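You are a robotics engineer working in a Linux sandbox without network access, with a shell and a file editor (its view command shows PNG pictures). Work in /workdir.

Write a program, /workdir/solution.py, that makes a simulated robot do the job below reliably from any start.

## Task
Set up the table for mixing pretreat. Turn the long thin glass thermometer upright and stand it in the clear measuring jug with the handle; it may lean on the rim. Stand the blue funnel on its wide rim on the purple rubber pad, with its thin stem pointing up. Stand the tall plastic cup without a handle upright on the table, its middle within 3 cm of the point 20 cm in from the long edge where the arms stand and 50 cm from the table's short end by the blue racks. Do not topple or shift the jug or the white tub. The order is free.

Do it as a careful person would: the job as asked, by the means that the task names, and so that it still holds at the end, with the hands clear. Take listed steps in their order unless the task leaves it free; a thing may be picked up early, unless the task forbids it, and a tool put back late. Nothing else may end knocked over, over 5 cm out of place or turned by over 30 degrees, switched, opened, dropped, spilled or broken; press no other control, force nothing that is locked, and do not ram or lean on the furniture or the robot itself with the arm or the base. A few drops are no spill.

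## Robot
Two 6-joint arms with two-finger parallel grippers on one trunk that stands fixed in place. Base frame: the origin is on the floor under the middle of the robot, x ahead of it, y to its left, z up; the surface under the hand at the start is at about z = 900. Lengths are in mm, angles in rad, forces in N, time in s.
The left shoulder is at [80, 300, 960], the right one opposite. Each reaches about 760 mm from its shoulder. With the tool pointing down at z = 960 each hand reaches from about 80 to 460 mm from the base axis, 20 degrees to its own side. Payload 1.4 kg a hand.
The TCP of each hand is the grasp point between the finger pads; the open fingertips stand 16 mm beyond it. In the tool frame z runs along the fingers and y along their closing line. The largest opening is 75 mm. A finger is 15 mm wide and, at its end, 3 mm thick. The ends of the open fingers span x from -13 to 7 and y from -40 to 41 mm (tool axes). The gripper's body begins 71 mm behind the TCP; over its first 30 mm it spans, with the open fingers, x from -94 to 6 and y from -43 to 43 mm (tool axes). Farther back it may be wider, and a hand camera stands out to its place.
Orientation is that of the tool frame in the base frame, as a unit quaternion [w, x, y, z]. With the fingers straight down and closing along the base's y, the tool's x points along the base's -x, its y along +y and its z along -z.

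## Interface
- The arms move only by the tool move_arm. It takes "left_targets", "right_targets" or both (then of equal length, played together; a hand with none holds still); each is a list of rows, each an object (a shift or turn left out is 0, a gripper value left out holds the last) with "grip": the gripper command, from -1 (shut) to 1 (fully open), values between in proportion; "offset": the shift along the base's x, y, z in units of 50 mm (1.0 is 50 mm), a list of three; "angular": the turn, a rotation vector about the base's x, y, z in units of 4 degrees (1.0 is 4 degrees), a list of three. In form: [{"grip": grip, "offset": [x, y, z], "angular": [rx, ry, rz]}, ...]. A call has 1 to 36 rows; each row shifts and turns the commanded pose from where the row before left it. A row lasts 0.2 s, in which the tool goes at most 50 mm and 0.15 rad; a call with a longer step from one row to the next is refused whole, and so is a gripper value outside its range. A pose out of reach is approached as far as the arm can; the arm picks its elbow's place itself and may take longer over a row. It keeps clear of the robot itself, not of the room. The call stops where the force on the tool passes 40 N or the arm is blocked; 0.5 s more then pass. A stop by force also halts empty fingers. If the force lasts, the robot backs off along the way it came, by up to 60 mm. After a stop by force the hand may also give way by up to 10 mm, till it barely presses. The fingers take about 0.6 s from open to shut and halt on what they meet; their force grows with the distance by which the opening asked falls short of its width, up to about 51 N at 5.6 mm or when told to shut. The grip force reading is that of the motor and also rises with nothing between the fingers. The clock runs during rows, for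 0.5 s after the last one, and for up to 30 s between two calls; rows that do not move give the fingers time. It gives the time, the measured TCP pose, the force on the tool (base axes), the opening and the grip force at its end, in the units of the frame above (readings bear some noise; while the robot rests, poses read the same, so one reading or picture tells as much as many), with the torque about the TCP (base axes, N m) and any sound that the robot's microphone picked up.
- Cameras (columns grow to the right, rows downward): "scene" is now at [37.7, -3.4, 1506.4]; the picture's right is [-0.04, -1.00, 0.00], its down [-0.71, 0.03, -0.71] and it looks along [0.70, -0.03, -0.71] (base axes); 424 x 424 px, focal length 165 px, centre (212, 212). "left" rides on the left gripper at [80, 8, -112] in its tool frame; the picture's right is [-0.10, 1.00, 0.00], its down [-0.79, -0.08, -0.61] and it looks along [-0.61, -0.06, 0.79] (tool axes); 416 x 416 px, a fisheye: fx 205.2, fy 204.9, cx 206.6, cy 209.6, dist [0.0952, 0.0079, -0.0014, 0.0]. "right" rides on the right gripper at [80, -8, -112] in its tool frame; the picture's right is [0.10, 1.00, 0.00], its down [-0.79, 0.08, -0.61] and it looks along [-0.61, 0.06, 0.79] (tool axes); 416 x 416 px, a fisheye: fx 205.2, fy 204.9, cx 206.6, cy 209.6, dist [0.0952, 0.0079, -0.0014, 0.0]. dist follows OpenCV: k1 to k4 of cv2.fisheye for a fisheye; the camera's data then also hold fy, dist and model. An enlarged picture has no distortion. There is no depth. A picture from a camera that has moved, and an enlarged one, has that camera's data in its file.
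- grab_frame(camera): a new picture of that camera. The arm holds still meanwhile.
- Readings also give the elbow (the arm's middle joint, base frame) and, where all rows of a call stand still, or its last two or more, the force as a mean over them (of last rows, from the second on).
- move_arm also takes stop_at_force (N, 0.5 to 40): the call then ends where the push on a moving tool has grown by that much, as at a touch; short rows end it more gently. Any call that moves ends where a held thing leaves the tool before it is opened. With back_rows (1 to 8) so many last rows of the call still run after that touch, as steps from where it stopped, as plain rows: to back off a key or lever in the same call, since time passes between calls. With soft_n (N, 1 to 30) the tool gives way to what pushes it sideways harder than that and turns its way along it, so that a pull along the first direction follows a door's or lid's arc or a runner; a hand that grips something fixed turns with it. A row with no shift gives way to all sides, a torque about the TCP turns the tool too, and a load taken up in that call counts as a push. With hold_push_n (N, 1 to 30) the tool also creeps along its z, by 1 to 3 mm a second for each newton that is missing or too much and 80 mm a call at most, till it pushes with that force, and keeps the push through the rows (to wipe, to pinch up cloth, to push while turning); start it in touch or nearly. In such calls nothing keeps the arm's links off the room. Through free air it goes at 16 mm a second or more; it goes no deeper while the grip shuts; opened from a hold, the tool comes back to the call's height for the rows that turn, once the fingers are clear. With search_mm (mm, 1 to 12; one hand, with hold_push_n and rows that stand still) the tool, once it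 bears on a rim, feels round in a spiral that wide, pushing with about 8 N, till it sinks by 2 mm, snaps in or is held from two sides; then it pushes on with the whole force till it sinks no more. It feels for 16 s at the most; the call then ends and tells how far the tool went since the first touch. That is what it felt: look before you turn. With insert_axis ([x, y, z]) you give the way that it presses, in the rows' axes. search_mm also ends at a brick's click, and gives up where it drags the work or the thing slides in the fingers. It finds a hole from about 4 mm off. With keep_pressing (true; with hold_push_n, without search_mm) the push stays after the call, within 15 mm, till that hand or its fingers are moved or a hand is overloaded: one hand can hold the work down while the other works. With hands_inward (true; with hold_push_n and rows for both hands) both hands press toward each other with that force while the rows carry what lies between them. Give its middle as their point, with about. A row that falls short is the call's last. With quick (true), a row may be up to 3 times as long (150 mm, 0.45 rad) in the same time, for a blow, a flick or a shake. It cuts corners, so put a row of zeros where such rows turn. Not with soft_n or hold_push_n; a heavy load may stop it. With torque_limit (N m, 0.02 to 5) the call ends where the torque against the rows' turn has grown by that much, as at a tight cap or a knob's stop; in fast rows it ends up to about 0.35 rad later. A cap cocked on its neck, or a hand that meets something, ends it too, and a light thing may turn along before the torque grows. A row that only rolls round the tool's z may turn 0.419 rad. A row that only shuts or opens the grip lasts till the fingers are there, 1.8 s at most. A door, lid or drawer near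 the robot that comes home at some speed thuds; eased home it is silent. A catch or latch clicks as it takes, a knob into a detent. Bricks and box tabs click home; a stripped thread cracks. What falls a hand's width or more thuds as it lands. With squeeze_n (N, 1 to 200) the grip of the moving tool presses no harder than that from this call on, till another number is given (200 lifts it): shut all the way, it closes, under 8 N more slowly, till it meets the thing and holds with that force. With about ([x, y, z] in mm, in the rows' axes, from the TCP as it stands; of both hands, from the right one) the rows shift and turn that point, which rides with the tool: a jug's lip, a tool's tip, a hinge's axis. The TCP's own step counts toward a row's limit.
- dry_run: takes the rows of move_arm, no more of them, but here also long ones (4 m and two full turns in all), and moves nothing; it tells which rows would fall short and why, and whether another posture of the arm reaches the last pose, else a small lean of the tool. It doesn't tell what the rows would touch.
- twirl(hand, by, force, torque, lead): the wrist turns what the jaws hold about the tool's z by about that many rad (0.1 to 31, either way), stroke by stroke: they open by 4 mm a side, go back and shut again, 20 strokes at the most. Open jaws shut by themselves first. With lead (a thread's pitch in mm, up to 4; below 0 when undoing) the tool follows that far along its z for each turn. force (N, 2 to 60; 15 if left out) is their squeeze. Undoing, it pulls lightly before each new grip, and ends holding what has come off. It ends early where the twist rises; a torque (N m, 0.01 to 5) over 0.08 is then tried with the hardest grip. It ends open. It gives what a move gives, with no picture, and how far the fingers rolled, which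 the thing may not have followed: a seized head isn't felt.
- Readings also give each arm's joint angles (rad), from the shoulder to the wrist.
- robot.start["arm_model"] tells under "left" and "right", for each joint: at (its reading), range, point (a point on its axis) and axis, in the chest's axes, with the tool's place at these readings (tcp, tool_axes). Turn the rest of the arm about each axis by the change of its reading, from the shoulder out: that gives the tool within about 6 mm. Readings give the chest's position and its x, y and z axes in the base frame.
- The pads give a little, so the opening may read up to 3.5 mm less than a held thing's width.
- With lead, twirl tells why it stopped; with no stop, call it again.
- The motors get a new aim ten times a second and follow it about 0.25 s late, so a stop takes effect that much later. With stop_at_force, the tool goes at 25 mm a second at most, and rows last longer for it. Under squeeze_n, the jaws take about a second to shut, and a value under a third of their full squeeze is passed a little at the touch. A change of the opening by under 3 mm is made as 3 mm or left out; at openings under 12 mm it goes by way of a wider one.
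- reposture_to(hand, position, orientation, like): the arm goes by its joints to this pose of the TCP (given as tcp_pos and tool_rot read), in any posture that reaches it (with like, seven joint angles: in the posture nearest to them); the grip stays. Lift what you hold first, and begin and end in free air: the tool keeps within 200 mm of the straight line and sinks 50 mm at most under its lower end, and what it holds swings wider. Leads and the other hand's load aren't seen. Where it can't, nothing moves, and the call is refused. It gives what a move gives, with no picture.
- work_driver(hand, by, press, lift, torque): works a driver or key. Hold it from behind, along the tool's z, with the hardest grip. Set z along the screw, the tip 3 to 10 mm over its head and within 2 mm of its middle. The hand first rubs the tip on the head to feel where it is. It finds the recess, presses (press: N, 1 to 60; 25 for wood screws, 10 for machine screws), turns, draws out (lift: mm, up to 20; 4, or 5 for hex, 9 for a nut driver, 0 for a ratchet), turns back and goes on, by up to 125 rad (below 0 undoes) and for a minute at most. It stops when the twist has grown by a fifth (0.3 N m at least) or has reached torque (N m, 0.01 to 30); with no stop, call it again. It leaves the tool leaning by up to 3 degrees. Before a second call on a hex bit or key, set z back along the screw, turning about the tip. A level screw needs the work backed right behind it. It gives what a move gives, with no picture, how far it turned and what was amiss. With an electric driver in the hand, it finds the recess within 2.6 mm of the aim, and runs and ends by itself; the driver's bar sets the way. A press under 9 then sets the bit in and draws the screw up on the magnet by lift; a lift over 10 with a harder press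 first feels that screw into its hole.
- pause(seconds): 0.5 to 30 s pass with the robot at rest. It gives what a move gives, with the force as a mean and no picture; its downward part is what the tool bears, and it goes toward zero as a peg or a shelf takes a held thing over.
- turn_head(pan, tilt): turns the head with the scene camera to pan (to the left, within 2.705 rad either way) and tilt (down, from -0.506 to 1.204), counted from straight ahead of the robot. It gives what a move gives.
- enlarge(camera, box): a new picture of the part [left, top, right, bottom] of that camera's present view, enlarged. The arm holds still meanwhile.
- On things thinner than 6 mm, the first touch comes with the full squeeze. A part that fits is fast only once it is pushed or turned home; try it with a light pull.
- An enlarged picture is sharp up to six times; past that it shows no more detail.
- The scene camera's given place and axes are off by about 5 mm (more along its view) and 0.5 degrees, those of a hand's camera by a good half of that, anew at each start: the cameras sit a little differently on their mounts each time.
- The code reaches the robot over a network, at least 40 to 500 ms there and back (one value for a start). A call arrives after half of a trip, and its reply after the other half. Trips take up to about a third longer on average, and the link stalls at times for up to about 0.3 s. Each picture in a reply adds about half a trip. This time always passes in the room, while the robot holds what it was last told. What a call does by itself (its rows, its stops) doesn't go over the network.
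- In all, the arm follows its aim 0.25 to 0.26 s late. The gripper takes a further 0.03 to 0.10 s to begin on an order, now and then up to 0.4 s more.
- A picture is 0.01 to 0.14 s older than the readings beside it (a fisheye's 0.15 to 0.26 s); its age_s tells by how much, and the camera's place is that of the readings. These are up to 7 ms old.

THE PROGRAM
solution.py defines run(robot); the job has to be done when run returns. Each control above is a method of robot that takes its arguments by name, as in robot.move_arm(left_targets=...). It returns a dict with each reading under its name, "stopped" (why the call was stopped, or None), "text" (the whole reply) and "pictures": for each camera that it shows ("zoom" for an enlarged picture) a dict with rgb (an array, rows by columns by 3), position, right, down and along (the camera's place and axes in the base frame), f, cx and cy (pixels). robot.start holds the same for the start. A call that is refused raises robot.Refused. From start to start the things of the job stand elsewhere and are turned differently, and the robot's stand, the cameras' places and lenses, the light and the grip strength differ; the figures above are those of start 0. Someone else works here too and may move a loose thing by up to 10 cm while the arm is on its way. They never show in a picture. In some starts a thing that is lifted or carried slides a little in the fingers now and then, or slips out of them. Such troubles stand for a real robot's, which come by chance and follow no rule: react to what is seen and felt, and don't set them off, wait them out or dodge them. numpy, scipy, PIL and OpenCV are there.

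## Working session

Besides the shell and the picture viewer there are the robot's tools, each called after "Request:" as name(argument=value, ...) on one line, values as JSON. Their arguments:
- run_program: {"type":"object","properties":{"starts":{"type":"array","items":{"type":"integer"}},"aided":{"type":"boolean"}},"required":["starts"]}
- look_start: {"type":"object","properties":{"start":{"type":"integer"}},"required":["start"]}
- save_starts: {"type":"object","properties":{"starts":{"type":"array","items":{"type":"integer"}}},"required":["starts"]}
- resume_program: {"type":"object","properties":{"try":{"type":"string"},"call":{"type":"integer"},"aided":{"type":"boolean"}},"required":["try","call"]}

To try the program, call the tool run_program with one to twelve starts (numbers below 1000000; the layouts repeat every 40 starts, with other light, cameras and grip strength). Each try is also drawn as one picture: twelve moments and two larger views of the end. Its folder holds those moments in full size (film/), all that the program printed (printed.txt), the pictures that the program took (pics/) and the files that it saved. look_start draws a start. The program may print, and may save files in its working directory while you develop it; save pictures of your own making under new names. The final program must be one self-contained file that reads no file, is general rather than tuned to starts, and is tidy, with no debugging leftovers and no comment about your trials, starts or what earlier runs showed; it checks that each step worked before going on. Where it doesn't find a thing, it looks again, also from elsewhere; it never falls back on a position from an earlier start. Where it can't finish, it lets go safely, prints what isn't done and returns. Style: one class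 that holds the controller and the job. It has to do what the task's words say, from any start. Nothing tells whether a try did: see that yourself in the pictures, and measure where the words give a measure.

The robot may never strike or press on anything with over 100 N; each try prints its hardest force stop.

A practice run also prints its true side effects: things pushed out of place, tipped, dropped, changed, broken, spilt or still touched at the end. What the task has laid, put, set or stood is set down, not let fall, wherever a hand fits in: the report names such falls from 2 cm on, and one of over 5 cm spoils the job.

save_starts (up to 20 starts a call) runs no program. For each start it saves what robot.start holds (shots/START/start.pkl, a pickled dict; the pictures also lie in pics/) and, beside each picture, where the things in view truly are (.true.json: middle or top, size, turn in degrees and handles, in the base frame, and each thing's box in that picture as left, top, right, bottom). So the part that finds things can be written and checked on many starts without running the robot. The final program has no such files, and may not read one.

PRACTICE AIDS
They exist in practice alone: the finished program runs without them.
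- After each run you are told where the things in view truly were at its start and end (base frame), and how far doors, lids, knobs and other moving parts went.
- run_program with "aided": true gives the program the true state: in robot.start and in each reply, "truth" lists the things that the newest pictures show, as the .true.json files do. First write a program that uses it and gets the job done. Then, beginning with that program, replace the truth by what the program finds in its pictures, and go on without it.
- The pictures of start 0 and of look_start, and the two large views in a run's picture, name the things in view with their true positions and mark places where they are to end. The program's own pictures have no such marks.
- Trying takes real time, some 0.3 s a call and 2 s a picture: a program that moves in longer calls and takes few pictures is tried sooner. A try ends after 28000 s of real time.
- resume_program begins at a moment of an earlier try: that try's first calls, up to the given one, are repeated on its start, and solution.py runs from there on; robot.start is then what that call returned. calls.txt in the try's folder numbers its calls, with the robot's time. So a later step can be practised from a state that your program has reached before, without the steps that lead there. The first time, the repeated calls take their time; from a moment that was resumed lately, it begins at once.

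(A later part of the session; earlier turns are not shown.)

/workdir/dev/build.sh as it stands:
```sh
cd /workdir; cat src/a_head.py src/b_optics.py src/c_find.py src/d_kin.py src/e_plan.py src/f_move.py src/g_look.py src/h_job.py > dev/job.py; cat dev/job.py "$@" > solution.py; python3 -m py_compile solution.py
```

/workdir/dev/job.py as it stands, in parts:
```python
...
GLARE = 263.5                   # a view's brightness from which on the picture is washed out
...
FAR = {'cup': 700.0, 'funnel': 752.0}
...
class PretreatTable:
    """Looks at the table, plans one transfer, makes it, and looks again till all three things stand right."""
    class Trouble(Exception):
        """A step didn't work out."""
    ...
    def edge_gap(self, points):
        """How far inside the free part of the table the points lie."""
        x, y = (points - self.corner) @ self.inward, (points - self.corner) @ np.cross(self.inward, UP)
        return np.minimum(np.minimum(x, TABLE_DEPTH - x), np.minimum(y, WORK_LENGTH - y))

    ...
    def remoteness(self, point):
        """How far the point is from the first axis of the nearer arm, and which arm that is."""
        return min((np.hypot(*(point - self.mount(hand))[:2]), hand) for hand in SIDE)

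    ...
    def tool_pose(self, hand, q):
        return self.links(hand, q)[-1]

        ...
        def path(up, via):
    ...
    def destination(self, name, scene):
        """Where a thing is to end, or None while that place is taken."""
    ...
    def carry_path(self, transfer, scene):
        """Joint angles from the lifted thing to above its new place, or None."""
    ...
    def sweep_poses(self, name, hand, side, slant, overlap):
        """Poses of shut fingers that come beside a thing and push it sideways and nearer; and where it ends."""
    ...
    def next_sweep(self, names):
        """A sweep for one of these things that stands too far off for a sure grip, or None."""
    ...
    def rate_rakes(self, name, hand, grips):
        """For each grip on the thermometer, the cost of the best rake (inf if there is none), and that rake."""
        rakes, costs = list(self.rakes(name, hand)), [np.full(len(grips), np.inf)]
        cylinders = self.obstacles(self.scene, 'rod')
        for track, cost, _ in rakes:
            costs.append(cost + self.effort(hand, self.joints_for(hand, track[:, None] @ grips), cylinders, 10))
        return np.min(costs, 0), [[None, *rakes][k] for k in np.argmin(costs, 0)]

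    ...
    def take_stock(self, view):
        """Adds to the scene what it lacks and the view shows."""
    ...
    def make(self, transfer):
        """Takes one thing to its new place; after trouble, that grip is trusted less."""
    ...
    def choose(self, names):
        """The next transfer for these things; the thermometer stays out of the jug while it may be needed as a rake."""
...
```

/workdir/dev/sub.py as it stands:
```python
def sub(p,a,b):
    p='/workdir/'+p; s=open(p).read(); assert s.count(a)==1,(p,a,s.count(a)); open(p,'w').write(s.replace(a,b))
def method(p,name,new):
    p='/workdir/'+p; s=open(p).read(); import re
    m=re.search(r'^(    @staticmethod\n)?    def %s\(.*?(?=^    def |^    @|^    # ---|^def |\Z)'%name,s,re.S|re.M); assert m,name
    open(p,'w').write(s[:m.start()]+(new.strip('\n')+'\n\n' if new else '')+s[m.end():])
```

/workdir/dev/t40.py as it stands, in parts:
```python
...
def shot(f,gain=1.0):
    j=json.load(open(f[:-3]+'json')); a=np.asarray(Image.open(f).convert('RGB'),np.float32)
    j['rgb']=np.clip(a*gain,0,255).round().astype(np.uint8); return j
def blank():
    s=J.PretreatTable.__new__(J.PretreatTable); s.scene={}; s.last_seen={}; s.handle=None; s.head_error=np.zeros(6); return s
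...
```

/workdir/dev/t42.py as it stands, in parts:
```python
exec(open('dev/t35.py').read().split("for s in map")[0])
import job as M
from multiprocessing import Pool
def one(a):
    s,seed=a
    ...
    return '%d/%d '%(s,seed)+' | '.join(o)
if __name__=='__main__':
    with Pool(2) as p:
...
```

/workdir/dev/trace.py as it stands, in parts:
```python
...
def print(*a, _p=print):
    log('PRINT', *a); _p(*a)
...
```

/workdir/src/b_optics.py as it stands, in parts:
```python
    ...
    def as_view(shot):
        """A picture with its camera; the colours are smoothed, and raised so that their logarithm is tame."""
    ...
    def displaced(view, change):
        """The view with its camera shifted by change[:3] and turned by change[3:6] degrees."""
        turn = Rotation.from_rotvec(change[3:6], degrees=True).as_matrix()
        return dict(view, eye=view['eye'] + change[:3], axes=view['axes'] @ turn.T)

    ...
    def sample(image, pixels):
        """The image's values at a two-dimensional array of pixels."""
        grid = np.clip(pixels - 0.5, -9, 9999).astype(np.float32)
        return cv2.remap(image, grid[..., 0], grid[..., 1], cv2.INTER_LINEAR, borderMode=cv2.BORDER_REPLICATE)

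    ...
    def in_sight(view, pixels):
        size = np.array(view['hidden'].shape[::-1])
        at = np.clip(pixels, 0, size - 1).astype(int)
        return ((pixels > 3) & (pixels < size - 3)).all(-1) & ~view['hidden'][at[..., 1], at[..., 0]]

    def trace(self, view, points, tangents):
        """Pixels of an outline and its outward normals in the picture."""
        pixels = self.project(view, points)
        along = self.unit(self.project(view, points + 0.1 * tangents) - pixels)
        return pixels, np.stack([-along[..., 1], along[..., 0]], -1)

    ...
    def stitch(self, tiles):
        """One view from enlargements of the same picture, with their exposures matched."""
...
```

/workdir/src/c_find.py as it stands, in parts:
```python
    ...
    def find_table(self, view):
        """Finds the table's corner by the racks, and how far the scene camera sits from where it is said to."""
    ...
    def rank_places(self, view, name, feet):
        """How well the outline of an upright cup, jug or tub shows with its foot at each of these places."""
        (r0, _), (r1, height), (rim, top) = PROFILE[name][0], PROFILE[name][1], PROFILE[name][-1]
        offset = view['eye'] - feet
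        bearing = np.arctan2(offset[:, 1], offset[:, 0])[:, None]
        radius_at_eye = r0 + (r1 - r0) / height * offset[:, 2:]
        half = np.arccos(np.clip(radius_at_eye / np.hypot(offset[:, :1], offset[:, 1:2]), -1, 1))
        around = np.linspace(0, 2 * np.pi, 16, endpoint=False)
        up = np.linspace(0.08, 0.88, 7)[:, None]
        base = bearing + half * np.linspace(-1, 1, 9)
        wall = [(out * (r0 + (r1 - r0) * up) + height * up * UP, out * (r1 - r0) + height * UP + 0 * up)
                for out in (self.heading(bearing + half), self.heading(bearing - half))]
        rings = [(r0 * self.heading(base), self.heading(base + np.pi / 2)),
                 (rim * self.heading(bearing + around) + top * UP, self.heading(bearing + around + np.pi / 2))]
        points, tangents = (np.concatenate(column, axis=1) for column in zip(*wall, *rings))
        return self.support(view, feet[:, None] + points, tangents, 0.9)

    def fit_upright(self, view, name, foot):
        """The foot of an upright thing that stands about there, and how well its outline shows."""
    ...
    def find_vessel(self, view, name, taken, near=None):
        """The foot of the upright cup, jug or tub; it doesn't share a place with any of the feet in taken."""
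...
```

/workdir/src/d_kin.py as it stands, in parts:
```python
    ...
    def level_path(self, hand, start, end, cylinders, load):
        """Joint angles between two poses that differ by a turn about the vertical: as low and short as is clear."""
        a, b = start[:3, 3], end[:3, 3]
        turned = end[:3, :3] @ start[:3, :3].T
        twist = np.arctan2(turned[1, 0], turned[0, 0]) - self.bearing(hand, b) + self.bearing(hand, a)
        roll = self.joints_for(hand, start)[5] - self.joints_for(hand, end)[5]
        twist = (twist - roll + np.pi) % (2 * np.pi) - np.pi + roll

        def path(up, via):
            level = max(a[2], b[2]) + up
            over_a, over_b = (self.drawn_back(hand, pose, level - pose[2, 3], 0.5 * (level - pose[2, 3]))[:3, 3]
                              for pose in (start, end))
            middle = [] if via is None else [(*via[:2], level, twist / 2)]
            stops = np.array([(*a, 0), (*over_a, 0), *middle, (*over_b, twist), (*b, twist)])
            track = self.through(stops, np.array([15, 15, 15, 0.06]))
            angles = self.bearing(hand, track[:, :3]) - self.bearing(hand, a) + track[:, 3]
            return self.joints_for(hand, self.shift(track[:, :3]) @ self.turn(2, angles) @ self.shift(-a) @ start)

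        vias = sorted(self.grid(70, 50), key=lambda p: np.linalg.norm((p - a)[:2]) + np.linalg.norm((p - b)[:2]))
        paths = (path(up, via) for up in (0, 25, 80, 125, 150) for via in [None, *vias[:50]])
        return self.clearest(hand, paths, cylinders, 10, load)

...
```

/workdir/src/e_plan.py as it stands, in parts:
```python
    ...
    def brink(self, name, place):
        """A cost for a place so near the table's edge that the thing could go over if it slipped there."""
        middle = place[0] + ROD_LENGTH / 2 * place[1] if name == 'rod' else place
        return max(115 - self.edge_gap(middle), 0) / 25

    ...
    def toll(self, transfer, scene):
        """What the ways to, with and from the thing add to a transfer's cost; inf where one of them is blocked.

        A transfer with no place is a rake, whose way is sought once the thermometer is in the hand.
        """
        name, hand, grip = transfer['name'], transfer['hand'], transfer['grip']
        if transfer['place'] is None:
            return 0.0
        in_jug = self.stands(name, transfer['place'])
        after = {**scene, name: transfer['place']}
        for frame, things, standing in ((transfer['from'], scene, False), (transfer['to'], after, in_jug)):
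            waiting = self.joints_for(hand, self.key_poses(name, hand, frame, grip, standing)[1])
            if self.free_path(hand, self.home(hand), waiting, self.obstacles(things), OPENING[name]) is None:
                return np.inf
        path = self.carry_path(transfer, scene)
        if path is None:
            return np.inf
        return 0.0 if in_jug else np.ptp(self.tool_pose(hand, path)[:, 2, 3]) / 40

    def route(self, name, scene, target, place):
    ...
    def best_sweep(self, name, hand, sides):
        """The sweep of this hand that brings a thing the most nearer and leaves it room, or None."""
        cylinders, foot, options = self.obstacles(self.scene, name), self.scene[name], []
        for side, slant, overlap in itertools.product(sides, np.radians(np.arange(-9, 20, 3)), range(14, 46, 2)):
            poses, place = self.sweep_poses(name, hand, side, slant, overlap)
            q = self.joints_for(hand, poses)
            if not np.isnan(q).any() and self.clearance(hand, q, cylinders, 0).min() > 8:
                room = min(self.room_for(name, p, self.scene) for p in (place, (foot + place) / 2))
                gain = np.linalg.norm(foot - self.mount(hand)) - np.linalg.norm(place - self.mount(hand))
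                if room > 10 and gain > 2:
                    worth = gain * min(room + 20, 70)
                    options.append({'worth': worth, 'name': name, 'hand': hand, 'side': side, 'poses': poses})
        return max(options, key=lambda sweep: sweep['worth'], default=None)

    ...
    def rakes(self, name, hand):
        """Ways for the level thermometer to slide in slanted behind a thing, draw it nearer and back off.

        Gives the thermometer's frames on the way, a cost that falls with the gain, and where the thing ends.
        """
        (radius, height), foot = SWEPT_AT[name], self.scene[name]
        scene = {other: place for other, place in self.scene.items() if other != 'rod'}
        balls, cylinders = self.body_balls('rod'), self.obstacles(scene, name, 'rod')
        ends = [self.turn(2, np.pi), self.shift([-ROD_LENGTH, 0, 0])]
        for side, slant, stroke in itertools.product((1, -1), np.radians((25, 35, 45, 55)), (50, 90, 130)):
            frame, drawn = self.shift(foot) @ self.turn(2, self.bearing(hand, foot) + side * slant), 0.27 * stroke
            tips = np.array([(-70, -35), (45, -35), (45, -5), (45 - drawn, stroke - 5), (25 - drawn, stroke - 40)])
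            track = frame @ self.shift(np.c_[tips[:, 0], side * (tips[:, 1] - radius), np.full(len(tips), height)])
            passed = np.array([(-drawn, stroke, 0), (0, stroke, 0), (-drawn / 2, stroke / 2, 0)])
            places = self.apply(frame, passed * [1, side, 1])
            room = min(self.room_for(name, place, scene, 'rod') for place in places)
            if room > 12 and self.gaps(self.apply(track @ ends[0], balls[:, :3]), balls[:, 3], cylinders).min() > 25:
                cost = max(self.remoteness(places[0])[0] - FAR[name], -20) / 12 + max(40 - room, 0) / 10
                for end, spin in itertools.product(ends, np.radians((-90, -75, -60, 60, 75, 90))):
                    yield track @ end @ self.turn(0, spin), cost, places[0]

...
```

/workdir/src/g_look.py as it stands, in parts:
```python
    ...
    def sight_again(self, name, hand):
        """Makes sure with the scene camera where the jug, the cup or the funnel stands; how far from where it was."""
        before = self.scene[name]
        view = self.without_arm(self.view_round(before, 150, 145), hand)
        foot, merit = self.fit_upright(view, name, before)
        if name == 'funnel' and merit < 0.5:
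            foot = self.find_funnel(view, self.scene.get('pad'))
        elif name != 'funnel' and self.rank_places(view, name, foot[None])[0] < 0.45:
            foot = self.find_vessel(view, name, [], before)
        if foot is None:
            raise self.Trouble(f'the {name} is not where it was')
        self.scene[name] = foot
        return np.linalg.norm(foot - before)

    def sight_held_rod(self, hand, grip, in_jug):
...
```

```bash
cd /workdir && python3 - <<'E'
s=open('dev/t42.py').read()
s=s.replace("import job as M\n","import job as M\nPretreatTable.choose=M.PretreatTable.choose\n")
open('dev/t42.py','w').write(s)
E
time python3 dev/t42.py 0 1 2
```

```text
2/0 D763/650 E115 | r* | RAKE-cl E184
17/0 D763/675 E250 | RAKE-cr E298 | sw-c E258 | sw-c E201 | sw-c E132 | sw-c E58
22/0 D777/757 E130 | sw-f E368 | RAKE-cr E100
23/0 D758/765 E185 | sw-c E144 | sw-c E96 | sw-c E167 | sw-c E95 | RAKE-fr E288
26/0 D771/668 E112 | RAKE-cl E142
28/0 D679/772 E355 | RAKE-fr E341
37/0 D743/774 E159 | sw-c E89 | sw-c E141 | sw-c E84 | RAKE-fr E332
2/1 D859/650 E118 | r* | RAKE-cl E189 | RAKE-cl E80
15/1 D776/752 E270 | sw-f E286 | RAKE-cl E247
16/1 D784/644 E277 | RAKE-cl E365
17/1 D797/675 E171 | r* | RAKE-cl E70
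19/1 D776/687 E203 | RAKE-cl E135
22/1 D786/757 E63 | sw-f E368 | r* | RAKE-cl E120
23/1 D830/765 E157 | r* | RAKE-cl E200 | sw-c E132 | RAKE-fr E288
24/1 D813/632 E206 | RAKE-cl E272
25/1 D768/739 E169 | RAKE-cl E204
26/1 D818/668 E130 | RAKE-cl E192
28/1 D778/772 E310 | r* | RAKE-cl E277 | RAKE-fr E354
29/1 D770/723 E146 | f | RAKE-cl E115
30/1 D768/729 E101 | RAKE-cl E183
33/1 D775/638 E179 | RAKE-cl E228
35/1 D784/718 E245 | RAKE-cl E303
37/1 D793/774 E156 | RAKE-fr E332 | RAKE-cl E170
38/1 D762/659 E254 | r* | RAKE-cl E175
2/2 D816/650 E181 | r* | RAKE-cl E221
15/2 D793/752 E228 | sw-f E286 | RAKE-cl E186
16/2 D821/644 E237 | RAKE-cl E358
17/2 D827/675 E263 | RAKE-cr E285 | RAKE-cr E301 | f | RAKE-cr E370
19/2 D814/687 E282 | RAKE-cl E337
22/2 D772/757 E195 | sw-f E368 | RAKE-cr E146
23/2 D767/765 E103 | RAKE-cr E76 | RAKE-fr E288
24/2 D802/632 E123 | RAKE-cl E90
25/2 D776/739 E151 | RAKE-cl E225
26/2 D823/668 E197 | RAKE-cl E99 | sw-c E162
28/2 D763/772 E333 | r* | RAKE-cl E280 | RAKE-fr E354
29/2 D785/723 E128 | f | RAKE-cl E177
30/2 D795/729 E140 | RAKE-cl E215
33/2 D765/638 E157 | RAKE-cl E194
35/2 D764/718 E275 | RAKE-cl E212
37/2 D799/774 E121 | RAKE-cl E147 | RAKE-fr E332
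38/2 D762/659 E249 | r* | RAKE-cl E150
real	0m30.408s
user	0m55.896s
sys	0m3.150s
```

```bash
cd /workdir && python3 - <<'E'
import sys; sys.path.insert(0,'dev')
from sub import *
sub('src/e_plan.py','''                    worth = gain * min(room + 20, 70)
''','''                    worth = gain * min(room + 20, 70) / (1 + self.brink(name, place))
''')
sub('src/e_plan.py','''                cost = max(self.remoteness(places[0])[0] - FAR[name], -20) / 12 + max(40 - room, 0) / 10
''','''                cost = (max(self.remoteness(places[0])[0] - FAR[name], -20) / 12 + max(40 - room, 0) / 10
                        + 2 * self.brink(name, places[0]))
''')
sub('src/g_look.py','''        if foot is None:
            raise self.Trouble(f'the {name} is not where it was')
        self.scene[name] = foot
        return np.linalg.norm(foot - before)
''','''        if foot is not None:
            self.scene[name] = foot
        elif np.median(view['rgb']) < GLARE:
            raise self.Trouble(f'the {name} is not where it was')
        return np.linalg.norm(self.scene[name] - before)
''')
sub('src/g_look.py','''        """Makes sure with the scene camera where the jug, the cup or the funnel stands; how far from where it was."""
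''','''        """Makes sure with the scene camera where the jug, the cup or the funnel stands; how far from where it was.

        Where glare swallows the thing, the last survey holds.
        """
''')
E
sh dev/build.sh; python3 dev/t42.py 0 1 2 | grep -E "E[0-9]{2}( |$)|STUCK"; python3 dev/t40.py
```

```text
22/1 D786/757 E63 | sw-f E368 | r* | RAKE-cl E120
26/2 D823/668 E197 | RAKE-cl E99 | sw-c E162
040_start2000 225  |  |  | 
040_start2001 208  |  | -tub | -tub
040_start2002 172  |  |  | 
040_start2003 208  |  | tub17 | -tub
040_start2004 211  |  |  | -tub
040_start2005 230  | tub149 | tub148 | tub100
040_start2006 203  |  |  | jug8
040_start2007 142  | tub17 | tub18 | tub304
040_start2008 196  |  | tub284 | tub283
040_start2009 169  |  |  | 
040_start2010 213  |  |  | jug12 -tub
040_start2011 224  |  | tub14 | tub14
042_start2012 235  | -pad tub11 | -pad tub19 | -pad tub19
042_start2013 195  |  |  | -tub
042_start2014 216  |  |  | -tub
042_start2015 211  |  |  | 
042_start2016 203  |  | -tub | -tub
042_start2017 227  |  |  | -jug
042_start2018 203  |  | tub364 | tub364
042_start2019 204  | tub22 | tub38 | -tub
042_start2020 206  | tub38 | tub179 | -tub
042_start2021 226  | tub15 | tub16 | -tub
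042_start2022 217  |  | tub94 | tub95
042_start2023 197  |  |  | 
043_start2024 244  |  | tub385 | tub385
043_start2025 184  |  |  | 
043_start2026 210  |  | tub20 | jug11 tub19
043_start2027 217  | tub16 | tub16 | tub334
043_start2028 157  |  |  | 
043_start2029 238  |  |  | -tub
043_start2030 255 -tub | -jug -tub | -jug -tub | -cup -jug +tub
043_start2031 213  |  |  | tub158
043_start2032 196  |  | tub20 | tub21
043_start2033 232  |  |  | 
043_start2034 187  |  |  | -tub
043_start2035 187  |  |  | 
```

```bash
cd /workdir && python3 - <<'E'
import sys; sys.path.insert(0,'dev')
from sub import *
method('src/b_optics.py','support','''
    def support(self, view, points, tangents, blur, excused=0.0):
        """How well each of many outlines runs along edges of the picture (up to 1); a share may be lost in glare."""
        pixels, normals = self.trace(view, points, tangents)
        light = np.log(cv2.GaussianBlur(view['rgb'].mean(-1), (0, 0), blur))
        slope = self.sample(np.dstack(np.gradient(light)[::-1]), pixels)
        aligned, total = (slope * normals).sum(-1) ** 2, (slope ** 2).sum(-1)
        seen = self.in_sight(view, pixels)
        merit = ((2 * aligned - total) / (total + (0.007 / blur) ** 2) * seen).sum(1)
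        count = np.maximum(seen.sum(1), 0.75 * seen.sum(1).max() + 1)
        washed_out = (seen & (self.sample(light, pixels) > np.log(GLARE))).sum(1)
        return merit / (count - np.minimum(washed_out, excused * count))
''')
sub('src/c_find.py','''feet[:, None] + points, tangents, 0.9)''','''feet[:, None] + points, tangents, 0.9, 0.38 * (name == 'jug'))''')
E
sh dev/build.sh; python3 dev/t40.py; python3 dev/t41.py 2>&1 | head -2;  python3 - <<'E'
import sys; sys.path.insert(0,'dev')
from t40 import *
d='runs/043_start2030/pics/'
s=blank(); v=s.stitch([s.as_view(shot(d+f+'_zoom.png')) for f in ('013','014','015')]); s.find_table(v); s.take_stock(s.displaced(v,s.head_error)); jug=s.scene['jug']
for f in ('026','262','290','352','472'):
    v=s.displaced(s.as_view(shot(d+f+'_zoom.png')),s.head_error)
    foot,m=s.fit_upright(v,'jug',jug); print(f,foot.round(),s.rank_places(v,'jug',foot[None]).round(2), s.find_vessel(v,'jug',[],jug+[60,50,0]), np.median(v['rgb']))
E
```

```text
040_start2000 225  |  |  | 
040_start2001 208  | -tub | -tub | -tub
040_start2002 172  |  | -tub | -tub
040_start2003 208  | -tub | -tub | -tub
040_start2004 211  | -tub | -tub | -tub
040_start2005 230  | -tub | -tub | -tub
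040_start2006 203  |  | -tub | jug8 -tub
040_start2007 142  | -tub | -tub | -tub
040_start2008 196  |  | -tub | -tub
040_start2009 169  |  |  | -tub
040_start2010 213  | -tub | -tub | jug12 -tub
040_start2011 224  | -tub | -tub | -tub
042_start2012 235  | -pad -tub | -pad -tub | -pad -tub
042_start2013 195  |  | -tub | -tub
042_start2014 216  |  | -tub | -tub
042_start2015 211  |  |  | 
042_start2016 203  | -tub | -tub | -tub
042_start2017 227  |  |  | -jug
042_start2018 203  | -tub | -tub | -tub
042_start2019 204  | -tub | -tub | -tub
042_start2020 206  | -tub | -tub | -tub
042_start2021 226  | -tub | -tub | -tub
042_start2022 217  |  | -tub | -tub
042_start2023 197  |  |  | 
043_start2024 244 -tub | -tub | -tub | -tub
043_start2025 184  |  |  | -tub
043_start2026 210  | -tub | -tub | jug11 -tub
043_start2027 217  | -tub | -tub | -tub
043_start2028 157  |  |  | -tub
043_start2029 238  |  | -tub | -tub
043_start2030 255 -tub | -jug -tub | -cup -jug +tub | -cup -jug -tub
043_start2031 213  |  | -tub | -tub
043_start2032 196  | -tub | -tub | -tub
043_start2033 232  |  |  | 
043_start2034 187  |  | -tub | -tub
043_start2035 187  |  |  | -tub
{'pad': (array([584.9, 331.8, 912. ]), array([-0.,  1.,  0.])), 'rod': (array([649.7,  48. , 905. ]), array([-0.9,  0.4,  0. ])), 'funnel': array([736.4,  31.5, 900. ]), 'cup': array([759.3, 371.1, 900. ]), 'jug': array([ 597.9, -229.2,  900. ])}
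026 [ 602.4 -231.2  900. ] 0.31893800672228023 [0.69, 0.72]
026 [ 602. -231.  900.] [0.69] [ 601.89539685 -231.0321626   900.        ] 266.15063
262 [ 599. -229.  900.] [0.71] [ 597.79734719 -227.80783446  900.        ] 266.6238
290 [ 599. -229.  900.] [0.65] [ 597.77854337 -227.79856002  900.        ] 266.6198
352 [ 600. -229.  900.] [0.61] [ 601.77969782 -230.3678923   900.        ] 266.63568
472 [ 598. -228.  900.] [0.68] [ 598.79281548 -228.58659566  900.        ] 266.6353
```

```bash
cd /workdir && cat > dev/t43.py <<'E'
exec(open('dev/t42.py').read().split("def one")[0])
import itertools
def one(s):
    J=make(s); o=[]; names=('cup','funnel','rod')
    for k in range(24):
        if not names: break
        if sw:=J.next_sweep([n for n in names if n in M.FAR]):
            n=sw['name']
            for slant,overlap in itertools.product(np.radians(np.arange(-9,20,3)),range(14,46,2)):
                poses,place=J.sweep_poses(n,sw['hand'],sw['side'],slant,overlap)
                if np.allclose(poses,sw['poses']): J.scene[n]=place; break
            o.append('sw'); continue
        m=J.choose(names)
        if m is None: o.append('STUCK'); break
        if 'raked' in m:
            n=m['raked']; _,(r,)=J.rate_rakes(n,m['hand'],m['grip'][None]); J.scene[n]=r[2]; o.append('RAKE'); continue
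        n=m['name']; dest=J.destination(n,J.scene); final=dest is not None and np.allclose(np.hstack(dest),np.hstack(m['place']))
        t=n[0]+('' if final else '*')
        if n!='rod':
            p=J.carry_path(m,J.scene); F=(J.tool_pose(m['hand'],p)@np.linalg.inv(m['grip']))[:,:3,3]
            t+=' H%d E%d L%d t%d'%(F[:,2].max()-900,J.edge_gap(F).min(),np.linalg.norm(np.diff(F,axis=0),axis=1).sum(),np.degrees(np.arcsin(-m['grip'][2,2])))
        o.append(t); J.scene[n]=m['place']
        if final: names=tuple(x for x in names if x!=n)
    return '%d '%s+' | '.join(o)
if __name__=='__main__':
    with Pool(2) as p:
        for r in p.imap(one,list(map(int,sys.argv[1:])) or range(40)): print(r,flush=True)
E
time python3 dev/t43.py
```

```text
0 c H30 E126 L410 t31 | f H57 E182 L364 t14 | r
1 c H30 E111 L387 t25 | f H57 E73 L387 t4 | r
2 sw | sw | sw | sw | sw | f H57 E226 L245 t31 | r* | r | c H55 E114 L483 t25
3 f H57 E107 L286 t31 | r | c H30 E188 L266 t31
4 f H57 E232 L232 t22 | r | c H55 E148 L482 t25
5 f H57 E93 L245 t31 | c* H55 E109 L245 t31 | c H30 E165 L259 t39 | r
6 f H57 E61 L366 t7 | r* | c H30 E123 L392 t21 | r
7 f H57 E85 L433 t14 | c H30 E189 L214 t39 | r* | r
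8 f H57 E150 L263 t31 | r | c H30 E189 L362 t31
9 f H57 E120 L254 t31 | r* | r | c H30 E175 L356 t25
10 f H57 E71 L334 t22 | c H30 E190 L237 t21 | r* | r
11 f H57 E79 L354 t31 | r* | r | c H30 E190 L312 t39
12 f H57 E70 L390 t22 | r* | c H30 E190 L280 t39 | r
13 f H57 E151 L312 t22 | r* | r | c H30 E190 L327 t25
14 f H57 E162 L303 t22 | c H55 E180 L400 t31 | r
15 sw | sw | f H57 E148 L448 t0 | r* | r | c H30 E190 L357 t25
16 sw | sw | f H57 E221 L299 t31 | r* | c H30 E189 L214 t21 | r
17 sw | sw | sw | sw | sw | r | c H30 E191 L242 t25 | f H57 E145 L302 t4
18 f H57 E118 L405 t22 | r* | r | c H30 E174 L343 t39
19 sw | f H57 E109 L406 t14 | c H30 E189 L328 t21 | r
20 f H57 E69 L394 t31 | r | c H30 E191 L309 t25
21 f H57 E110 L233 t31 | r | c H30 E98 L436 t31
22 sw | RAKE | f H57 E65 L508 t4 | c* H30 E99 L335 t21 | c H29 E164 L100 t39 | r* | r
23 sw | sw | sw | sw | sw | sw | r* | r | c H30 E175 L382 t21 | f H57 E180 L573 t4
24 sw | sw | f H57 E171 L399 t22 | c H30 E189 L236 t21 | r* | r
25 sw | r* | c H30 E179 L394 t25 | f H57 E207 L371 t0 | r
26 sw | sw | sw | sw | sw | sw | f H57 E209 L256 t14 | r* | r | c* H110 E82 L538 t21 | c H30 E120 L157 t39
27 f H57 E106 L409 t31 | r | c H29 E189 L319 t39
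28 RAKE | f* H45 E117 L399 t4 | f H57 E107 L215 t31 | r* | c H30 E189 L211 t25 | r
29 sw | r* | c H55 E150 L410 t21 | f H57 E95 L263 t14 | r
30 sw | f H57 E169 L350 t7 | r* | r | c H30 E189 L324 t25
31 f H57 E48 L383 t22 | r | c H30 E134 L388 t39
32 f H57 E96 L215 t31 | r* | r | c H30 E131 L379 t31
33 sw | r* | c H55 E178 L427 t21 | f H57 E203 L206 t31 | r
34 c H55 E114 L445 t39 | f H57 E231 L224 t22 | r
35 f* H45 E118 L378 t14 | f H57 E108 L209 t31 | r* | r | c H30 E190 L308 t21
36 f H57 E89 L327 t14 | r | c H30 E157 L355 t25
37 sw | sw | sw | RAKE | f H57 E93 L330 t7 | r* | c* H30 E112 L323 t21 | c H29 E164 L100 t39 | r
38 f H57 E155 L379 t14 | r* | c H30 E191 L321 t25 | r
39 f H57 E132 L433 t22 | r* | r | c H30 E189 L320 t31
real	8m10.504s
user	16m2.811s
sys	0m6.211s
```

```bash
cd /workdir && python3 - <<'E'
import sys; sys.path.insert(0,'dev')
from sub import *
sub('src/d_kin.py','for up in (0, 25, 80, 125, 150)','for up in (0, 13, 25, 50, 80, 125, 150)')
sub('src/e_plan.py','''        return 0.0 if in_jug else np.ptp(self.tool_pose(hand, path)[:, 2, 3]) / 40
''','''        rise = 0.0 if in_jug else np.ptp(self.tool_pose(hand, path)[:, 2, 3])
        return rise / 40 + (name == 'cup') * (rise / 25) ** 2
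''')
E
sh dev/build.sh; time python3 dev/t43.py 2 4 5 14 26 29 33 34
```

```text
2 sw | sw | sw | sw | sw | r* | c H43 E114 L451 t25 | f H57 E226 L245 t22 | r
4 r | c H43 E148 L432 t25 | f H57 E232 L232 t22
5 r | c* H30 E107 L357 t31 | c H30 E119 L119 t39 | f H57 E93 L245 t31
14 f H57 E162 L303 t22 | c H55 E180 L400 t31 | r
26 sw | sw | sw | sw | sw | sw | f H57 E209 L256 t14 | r* | r | c H43 E166 L389 t21
29 sw | r* | c H43 E150 L400 t21 | f H57 E95 L263 t14 | r
33 sw | r* | c H43 E180 L406 t21 | f H57 E203 L206 t31 | r
34 c H43 E114 L422 t39 | f H57 E231 L224 t22 | r
real	1m33.339s
user	3m1.092s
sys	0m1.370s
```

```bash
cd /workdir && sh dev/build.sh dev/trace.py && cat dev/lg.sh && cat dev/sm.py | head -30
```

```text
# usage: lg.sh run from to
grep -v "  settle" /workdir/runs/$1/log.txt | sed "s/'//g; s/ \+/ /g; s/\[ /[/g; s/, /,/g; s/\.0\b//g; s/tcp moves/mv/" | sed -n "${2:-1},${3:-999}p" | cut -c1-175
# one compact line per step of each run
import sys,re
for run in sys.argv[1:]:
    o=[]
    for l in open(run+'/log.txt'):
        l=re.sub(r'\[ +','[',l); l=re.sub(r' +',' ',l)
        if m:=re.search(r'gauge (\w)\w+ \[(.*?)\] \[(.*?)\]',l): o.append('g%s(%s|%s)'%(m[1],m[2].strip(),m[3].replace('.','').strip()))
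        elif m:=re.search(r'MAKE (\w+) (\w)\w+ cost (\S+) tilt (\S+)',l): o.append('\n  %s %s t%s:'%(m[1],m[2],m[4]))
        elif m:=re.search(r'SWEEP (\w+) (\w)\w+ (\S+) worth (\S+) D (\S+)',l): o.append('\n  SW %s %s%s D%s:'%(m[1],m[2],m[3],m[5]))
        elif m:=re.search(r' sight .*\[(\S+?)\.[^\[]*\] tcp moves \[(.*?)\]',l): o.append('s%s/%.0f'%(m[1],sum(float(a)**2 for a in m[2].split())**.5))
        elif m:=re.search(r'touch (\w+) .* err \[(.*?)\] calls (\d+)',l): o.append('T%s%.0f/%s'%('' if m[1]=='True' else 'NO',float(m[2].split()[2]),m[3]))
        elif m:=re.search(r'shut w (\S+)',l): o.append('w'+m[1])
        elif m:=re.search(r'held .* (True|False) foot \[(.*?)\] tilt (\d+).* t(\d+) z\[(\d+)',l): o.append('h%s%+.0f,t%s/%s'%('' if m[1]=='True' else 'NO',float(m[2].split()[2])-float(m[5]),m[3],m[4]))
        elif m:=re.search(r' rod \[.*\] (\d) end-jug .* mid \[(.*?)\] TRUE \[(.*)',l):
            t=re.findall(r'-?\d+\.?\d*',m[3]); o.append('r%s(%s)'%(m[1],','.join('%.0f'%(float(a)-float(b)) for a,b in zip(m[2].split(),t))))
        elif 'REVISE' in l: o.append('REV')
        elif 'PRINT' in l and 'table is set' not in l: o.append('!'+l[6:].strip().split(': ')[-1][:60])
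        elif 'SURVEY' in l and l.count("': [")<6: o.append('MISSING '+','.join(n for n in ('pad','rod','funnel','cup','jug','tub') if "'%s': "%n not in l))
    print(run[5:],*o)
```

Request:
run_program(starts=[2026,2030,2028,2036,2037,2038,2039,2042,2044,2045,2066,2069], aided=false)

```text
start 2026: the program ran to its end; ended at 366 s after 201 calls; force stops 0; side effects: none; picture: runs/047_start2026/film.png
truly, at the start (base frame, mm): lab thermometer middle [478.0, 28.0, 905.0], turned 107.0 degrees; measuring jug middle [492.0, -340.0, 972.0], turned -122.0 degrees; funnel middle [683.0, -75.0, 962.0], turned -106.0 degrees; rubber pad middle [627.0, 180.0, 906.0], turned 128.0 degrees; plastic cup middle [831.0, 288.0, 970.0], turned -80.0 degrees; white table far end top [780.0, -120.0, 900.0], turned 0.0 degrees; white ink tub middle [932.0, -11.0, 954.0], turned -90.0 degrees
truly, at the end (base frame, mm): lab thermometer middle [528.0, -298.0, 1026.0], turned 41.0 degrees; measuring jug middle [492.0, -340.0, 972.0], turned -122.0 degrees; funnel middle [625.0, 163.0, 974.0], turned -86.0 degrees; rubber pad middle [627.0, 180.0, 906.0], turned 128.0 degrees; plastic cup middle [603.0, -98.0, 970.0], turned -115.0 degrees; white ink tub middle [932.0, -11.0, 954.0], turned -90.0 degrees
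The table is set.

start 2030: the program ran to its end; ended at 300 s after 182 calls; force stops 0; side effects: none; picture: runs/047_start2030/film.png
truly, at the start (base frame, mm): lab thermometer middle [511.0, 102.0, 905.0], turned 157.0 degrees; measuring jug middle [578.0, -228.0, 972.0], turned 166.0 degrees; funnel middle [746.0, 26.0, 962.0], turned 1.0 degrees; rubber pad middle [587.0, 327.0, 906.0], turned 92.0 degrees; plastic cup middle [758.0, 364.0, 970.0], turned 134.0 degrees; white table far end top [780.0, -20.0, 900.0], turned 0.0 degrees; white ink tub middle [938.0, -3.0, 954.0], turned 79.0 degrees; sleeve hoop middle [527.0, -604.0, 989.0], turned -16.0 degrees; sleeve hoop middle [543.0, -610.0, 974.0], turned 0.0 degrees
truly, at the end (base frame, mm): lab thermometer middle [540.0, -238.0, 1051.0], turned -171.0 degrees; measuring jug middle [578.0, -228.0, 972.0], turned 166.0 degrees; funnel middle [594.0, 330.0, 974.0], turned 31.0 degrees; rubber pad middle [587.0, 327.0, 906.0], turned 92.0 degrees; plastic cup middle [599.0, -1.0, 970.0], turned 142.0 degrees; white ink tub middle [938.0, -3.0, 954.0], turned 79.0 degrees
The table is set.

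start 2028: the program ran to its end; ended at 436 s after 210 calls; force stops 0; side effects: none; picture: runs/047_start2028/film.png
truly, at the start (base frame, mm): lab thermometer middle [491.0, -91.0, 905.0], turned 48.0 degrees; measuring jug middle [668.0, -318.0, 972.0], turned 7.0 degrees; funnel middle [796.0, -84.0, 962.0], turned 141.0 degrees; rubber pad middle [566.0, 330.0, 906.0], turned 177.0 degrees; plastic cup middle [708.0, 95.0, 970.0], turned -114.0 degrees; white table far end top [730.0, -70.0, 900.0], turned 0.0 degrees; white ink tub middle [916.0, 133.0, 954.0], turned -178.0 degrees; sleeve hoop middle [477.0, -654.0, 989.0], turned -16.0 degrees; sleeve hoop middle [493.0, -660.0, 974.0], turned 0.0 degrees
truly, at the end (base frame, mm): lab thermometer middle [591.0, -329.0, 1051.0], turned -159.0 degrees; measuring jug middle [667.0, -318.0, 972.0], turned 7.0 degrees; funnel middle [561.0, 323.0, 974.0], turned -141.0 degrees; rubber pad middle [566.0, 330.0, 906.0], turned 177.0 degrees; plastic cup middle [547.0, -59.0, 970.0], turned -139.0 degrees; white table far end top [730.0, -70.0, 900.0], turned 0.0 degrees; white ink tub middle [916.0, 133.0, 954.0], turned -178.0 degrees; sleeve hoop middle [477.0, -654.0, 989.0], turned -16.0 degrees
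truly, parts that move: second cuff lock turns from 0 (shut) to 100 (open) degrees: -1 at the start, -1 to -1 on the way, -1 at the end
The table is set.

start 2036: the program ran to its end; ended at 273 s after 152 calls; force stops 0; side effects: none; picture: runs/047_start2036/film.png
truly, at the start (base frame, mm): lab thermometer middle [483.0, -96.0, 905.0], turned -68.0 degrees; measuring jug middle [513.0, -383.0, 972.0], turned 175.0 degrees; funnel middle [702.0, 38.0, 962.0], turned 162.0 degrees; rubber pad middle [457.0, 188.0, 906.0], turned -31.0 degrees; plastic cup middle [668.0, 191.0, 970.0], turned 16.0 degrees; white table far end top [730.0, -170.0, 900.0], turned 0.0 degrees; white ink tub middle [876.0, -84.0, 954.0], turned -3.0 degrees
truly, at the end (base frame, mm): lab thermometer middle [492.0, -348.0, 1053.0], turned 134.0 degrees; measuring jug middle [513.0, -383.0, 972.0], turned 175.0 degrees; funnel middle [447.0, 188.0, 974.0], turned 167.0 degrees; rubber pad middle [457.0, 188.0, 906.0], turned -31.0 degrees; plastic cup middle [553.0, -155.0, 970.0], turned -22.0 degrees; white ink tub middle [876.0, -84.0, 954.0], turned -3.0 degrees
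Moving the rod: the right hand does not see the rod where it was
Moving the cup: the left arm stopped: stopped in row 1 (left hand): the held thing left the tool; the commanded pose is now the measured one
The table is set.

start 2037: the program ran to its end; ended at 480 s after 255 calls; force stops 0; side effects: none; picture: runs/047_start2037/film.png
truly, at the start (base frame, mm): lab thermometer middle [516.0, 0.0, 905.0], turned -148.0 degrees; measuring jug middle [574.0, -373.0, 972.0], turned 119.0 degrees; funnel middle [765.0, 2.0, 962.0], turned -178.0 degrees; rubber pad middle [505.0, 199.0, 906.0], turned 43.0 degrees; plastic cup middle [786.0, 141.0, 970.0], turned -7.0 degrees; white table far end top [780.0, -220.0, 900.0], turned 0.0 degrees; white ink tub middle [952.0, -15.0, 954.0], turned 54.0 degrees
truly, at the end (base frame, mm): lab thermometer middle [529.0, -389.0, 1053.0], turned -168.0 degrees; measuring jug middle [574.0, -373.0, 972.0], turned 119.0 degrees; funnel middle [493.0, 186.0, 974.0], turned -149.0 degrees; rubber pad middle [505.0, 199.0, 906.0], turned 43.0 degrees; plastic cup middle [601.0, -201.0, 970.0], turned -58.0 degrees; white ink tub middle [952.0, -15.0, 954.0], turned 54.0 degrees
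Moving the rod: the right hand does not see the rod where it was
The table is set.

start 2038: the program ran to its end; ended at 278 s after 164 calls; force stops 0; side effects: none; picture: runs/047_start2038/film.png
truly, at the start (base frame, mm): lab thermometer middle [465.0, -130.0, 905.0], turned -136.0 degrees; measuring jug middle [623.0, -346.0, 972.0], turned -87.0 degrees; funnel middle [672.0, -58.0, 962.0], turned -76.0 degrees; rubber pad middle [473.0, 273.0, 906.0], turned -75.0 degrees; plastic cup middle [719.0, 194.0, 970.0], turned 91.0 degrees; white table far end top [680.0, -70.0, 900.0], turned 0.0 degrees; white ink tub middle [889.0, -4.0, 954.0], turned -144.0 degrees; sleeve hoop middle [427.0, -654.0, 989.0], turned -16.0 degrees; sleeve hoop middle [443.0, -660.0, 974.0], turned 0.0 degrees; bar clamp middle [322.0, -854.0, 791.0], turned 0.0 degrees
truly, at the end (base frame, mm): lab thermometer middle [584.0, -295.0, 1053.0], turned 138.0 degrees; measuring jug middle [623.0, -346.0, 972.0], turned -87.0 degrees; funnel middle [478.0, 263.0, 974.0], turned -51.0 degrees; rubber pad middle [473.0, 273.0, 906.0], turned -75.0 degrees; plastic cup middle [506.0, -49.0, 970.0], turned 66.0 degrees; white table far end top [680.0, -70.0, 900.0], turned 0.0 degrees; white ink tub middle [889.0, -4.0, 954.0], turned -144.0 degrees; sleeve hoop middle [427.0, -654.0, 989.0], turned -16.0 degrees; sleeve hoop middle [443.0, -660.0, 974.0], turned 0.0 degrees; bar clamp middle [322.0, -854.0, 791.0], turned 0.0 degrees
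truly, parts that move: second cuff lock turns from 0 (shut) to 100 (open) degrees: -1 at the start, -1 to -1 on the way, -1 at the end
Moving the rod: the right hand does not see the rod where it was
The table is set.

start 2039: the program ran to its end; ended at 261 s after 141 calls; force stops 0; side effects: none; picture: runs/047_start2039/film.png
truly, at the start (base frame, mm): lab thermometer middle [426.0, -34.0, 905.0], turned -38.0 degrees; measuring jug middle [482.0, -283.0, 972.0], turned -77.0 degrees; funnel middle [673.0, -111.0, 962.0], turned -177.0 degrees; rubber pad middle [443.0, 251.0, 906.0], turned 5.0 degrees; plastic cup middle [680.0, 265.0, 970.0], turned -134.0 degrees; white table far end top [680.0, -20.0, 900.0], turned 0.0 degrees; white ink tub middle [931.0, -19.0, 954.0], turned -146.0 degrees; sleeve hoop middle [427.0, -604.0, 989.0], turned -16.0 degrees; sleeve hoop middle [443.0, -610.0, 974.0], turned 0.0 degrees; bar clamp middle [322.0, -804.0, 791.0], turned 0.0 degrees; sleeve platen middle [473.0, -809.0, 941.0], turned 0.0 degrees
truly, at the end (base frame, mm): lab thermometer middle [445.0, -228.0, 1053.0], turned 126.0 degrees; measuring jug middle [482.0, -283.0, 972.0], turned -77.0 degrees; funnel middle [444.0, 225.0, 974.0], turned -129.0 degrees; rubber pad middle [443.0, 251.0, 906.0], turned 5.0 degrees; plastic cup middle [511.0, -20.0, 970.0], turned -159.0 degrees; white ink tub middle [931.0, -19.0, 954.0], turned -146.0 degrees; sleeve hoop middle [427.0, -604.0, 989.0], turned -16.0 degrees; bar clamp middle [322.0, -804.0, 791.0], turned 0.0 degrees; sleeve hoop middle [443.0, -610.0, 974.0], turned 0.0 degrees
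The table is set.

start 2042: the program ran to its end; ended at 496 s after 235 calls; force stops 0; side effects: none; picture: runs/047_start2042/film.png
truly, at the start (base frame, mm): lab thermometer middle [666.0, -251.0, 905.0], turned 178.0 degrees; measuring jug middle [452.0, -507.0, 972.0], turned -53.0 degrees; funnel middle [681.0, -100.0, 962.0], turned 97.0 degrees; rubber pad middle [541.0, 85.0, 906.0], turned 104.0 degrees; plastic cup middle [815.0, 185.0, 970.0], turned 56.0 degrees; white table far end top [680.0, -220.0, 900.0], turned 0.0 degrees; white ink tub middle [920.0, -127.0, 954.0], turned 86.0 degrees; sleeve hoop middle [427.0, -804.0, 989.0], turned -16.0 degrees; sleeve hoop middle [443.0, -810.0, 974.0], turned 0.0 degrees
truly, at the end (base frame, mm): lab thermometer middle [392.0, -496.0, 1053.0], turned -171.0 degrees; measuring jug middle [452.0, -507.0, 972.0], turned -53.0 degrees; funnel middle [533.0, 95.0, 974.0], turned 144.0 degrees; rubber pad middle [541.0, 85.0, 906.0], turned 104.0 degrees; plastic cup middle [508.0, -202.0, 970.0], turned 23.0 degrees; white table far end top [680.0, -220.0, 900.0], turned 0.0 degrees; white ink tub middle [920.0, -127.0, 954.0], turned 86.0 degrees
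The table is set.

start 2044: the program ran to its end; ended at 197 s after 113 calls; force stops 0; side effects: none; picture: runs/047_start2044/film.png
truly, at the start (base frame, mm): lab thermometer middle [401.0, 24.0, 905.0], turned -41.0 degrees; measuring jug middle [418.0, -301.0, 972.0], turned 174.0 degrees; funnel middle [724.0, 66.0, 962.0], turned -31.0 degrees; rubber pad middle [550.0, 225.0, 906.0], turned -104.0 degrees; plastic cup middle [717.0, 353.0, 970.0], turned -21.0 degrees; white table far end top [680.0, -20.0, 900.0], turned 0.0 degrees; white ink tub middle [800.0, 221.0, 954.0], turned 170.0 degrees; sleeve hoop middle [427.0, -604.0, 989.0], turned -16.0 degrees; sleeve hoop middle [443.0, -610.0, 974.0], turned 0.0 degrees; bar clamp middle [322.0, -804.0, 791.0], turned 0.0 degrees; sleeve platen middle [473.0, -809.0, 941.0], turned 0.0 degrees
truly, at the end (base frame, mm): lab thermometer middle [398.0, -340.0, 1053.0], turned -126.0 degrees; measuring jug middle [418.0, -301.0, 972.0], turned 174.0 degrees; funnel middle [558.0, 220.0, 974.0], turned -24.0 degrees; rubber pad middle [550.0, 225.0, 906.0], turned -104.0 degrees; plastic cup middle [505.0, -4.0, 970.0], turned -51.0 degrees; white table far end top [680.0, -20.0, 900.0], turned 0.0 degrees; white ink tub middle [800.0, 221.0, 954.0], turned 170.0 degrees; sleeve hoop middle [427.0, -604.0, 989.0], turned -16.0 degrees; bar clamp middle [322.0, -804.0, 791.0], turned 0.0 degrees; sleeve hoop middle [443.0, -610.0, 974.0], turned 0.0 degrees
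The table is set.

start 2045: the program ran to its end; ended at 295 s after 151 calls; force stops 0; side effects: none; picture: runs/047_start2045/film.png
truly, at the start (base frame, mm): lab thermometer middle [418.0, -108.0, 905.0], turned 126.0 degrees; measuring jug middle [482.0, -472.0, 972.0], turned -61.0 degrees; funnel middle [616.0, -36.0, 962.0], turned 59.0 degrees; rubber pad middle [471.0, 150.0, 906.0], turned -93.0 degrees; plastic cup middle [651.0, 136.0, 970.0], turned -76.0 degrees; white table far end top [730.0, -270.0, 900.0], turned 0.0 degrees; white ink tub middle [823.0, 131.0, 954.0], turned -24.0 degrees
truly, at the end (base frame, mm): lab thermometer middle [434.0, -423.0, 1053.0], turned 143.0 degrees; measuring jug middle [482.0, -472.0, 972.0], turned -61.0 degrees; funnel middle [472.0, 155.0, 974.0], turned 65.0 degrees; rubber pad middle [471.0, 150.0, 906.0], turned -93.0 degrees; plastic cup middle [563.0, -251.0, 970.0], turned -103.0 degrees; white ink tub middle [823.0, 131.0, 954.0], turned -24.0 degrees
Moving the rod: the right hand does not see the rod where it was
The table is set.

start 2066: the program ran to its end; ended at 596 s after 314 calls; force stops 0; side effects: none; picture: runs/047_start2066/film.png
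truly, at the start (base frame, mm): lab thermometer middle [478.0, 28.0, 905.0], turned 107.0 degrees; measuring jug middle [492.0, -340.0, 972.0], turned -122.0 degrees; funnel middle [683.0, -75.0, 962.0], turned -106.0 degrees; rubber pad middle [627.0, 180.0, 906.0], turned 128.0 degrees; plastic cup middle [831.0, 288.0, 970.0], turned -80.0 degrees; white table far end top [780.0, -120.0, 900.0], turned 0.0 degrees; white ink tub middle [932.0, -11.0, 954.0], turned -90.0 degrees
truly, at the end (base frame, mm): lab thermometer middle [462.0, -293.0, 1053.0], turned 138.0 degrees; measuring jug middle [492.0, -340.0, 972.0], turned -122.0 degrees; funnel middle [626.0, 165.0, 974.0], turned -85.0 degrees; rubber pad middle [627.0, 180.0, 906.0], turned 128.0 degrees; plastic cup middle [602.0, -109.0, 970.0], turned -91.0 degrees; white ink tub middle [932.0, -11.0, 954.0], turned -90.0 degrees
Moving the rod: the right arm stopped: stopped in row 6 (right hand): the held thing left the tool; the commanded pose is now the measured one
Moving the rod: the right arm stopped: stopped in row 6 (right hand): the held thing left the tool; the commanded pose is now the measured one
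Moving the rod: the right hand does not see the rod where it was
The table is set.

start 2069: the program ran to its end; ended at 329 s after 174 calls; force stops 0; side effects: none; picture: runs/047_start2069/film.png
truly, at the start (base frame, mm): lab thermometer middle [537.0, 73.0, 905.0], turned -38.0 degrees; measuring jug middle [561.0, -325.0, 972.0], turned 147.0 degrees; funnel middle [770.0, 162.0, 962.0], turned -102.0 degrees; rubber pad middle [563.0, 322.0, 906.0], turned -37.0 degrees; plastic cup middle [772.0, 317.0, 970.0], turned 156.0 degrees; white table far end top [830.0, -70.0, 900.0], turned 0.0 degrees; white ink tub middle [966.0, 225.0, 954.0], turned 160.0 degrees
truly, at the end (base frame, mm): lab thermometer middle [535.0, -368.0, 1053.0], turned -130.0 degrees; measuring jug middle [561.0, -325.0, 972.0], turned 147.0 degrees; funnel middle [558.0, 309.0, 974.0], turned -96.0 degrees; rubber pad middle [563.0, 322.0, 906.0], turned -37.0 degrees; plastic cup middle [646.0, -50.0, 970.0], turned 128.0 degrees; white ink tub middle [966.0, 225.0, 954.0], turned 160.0 degrees
Moving the rod: the left hand does not see the rod where it was
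Not done: the thermometer does not stand in the jug
```

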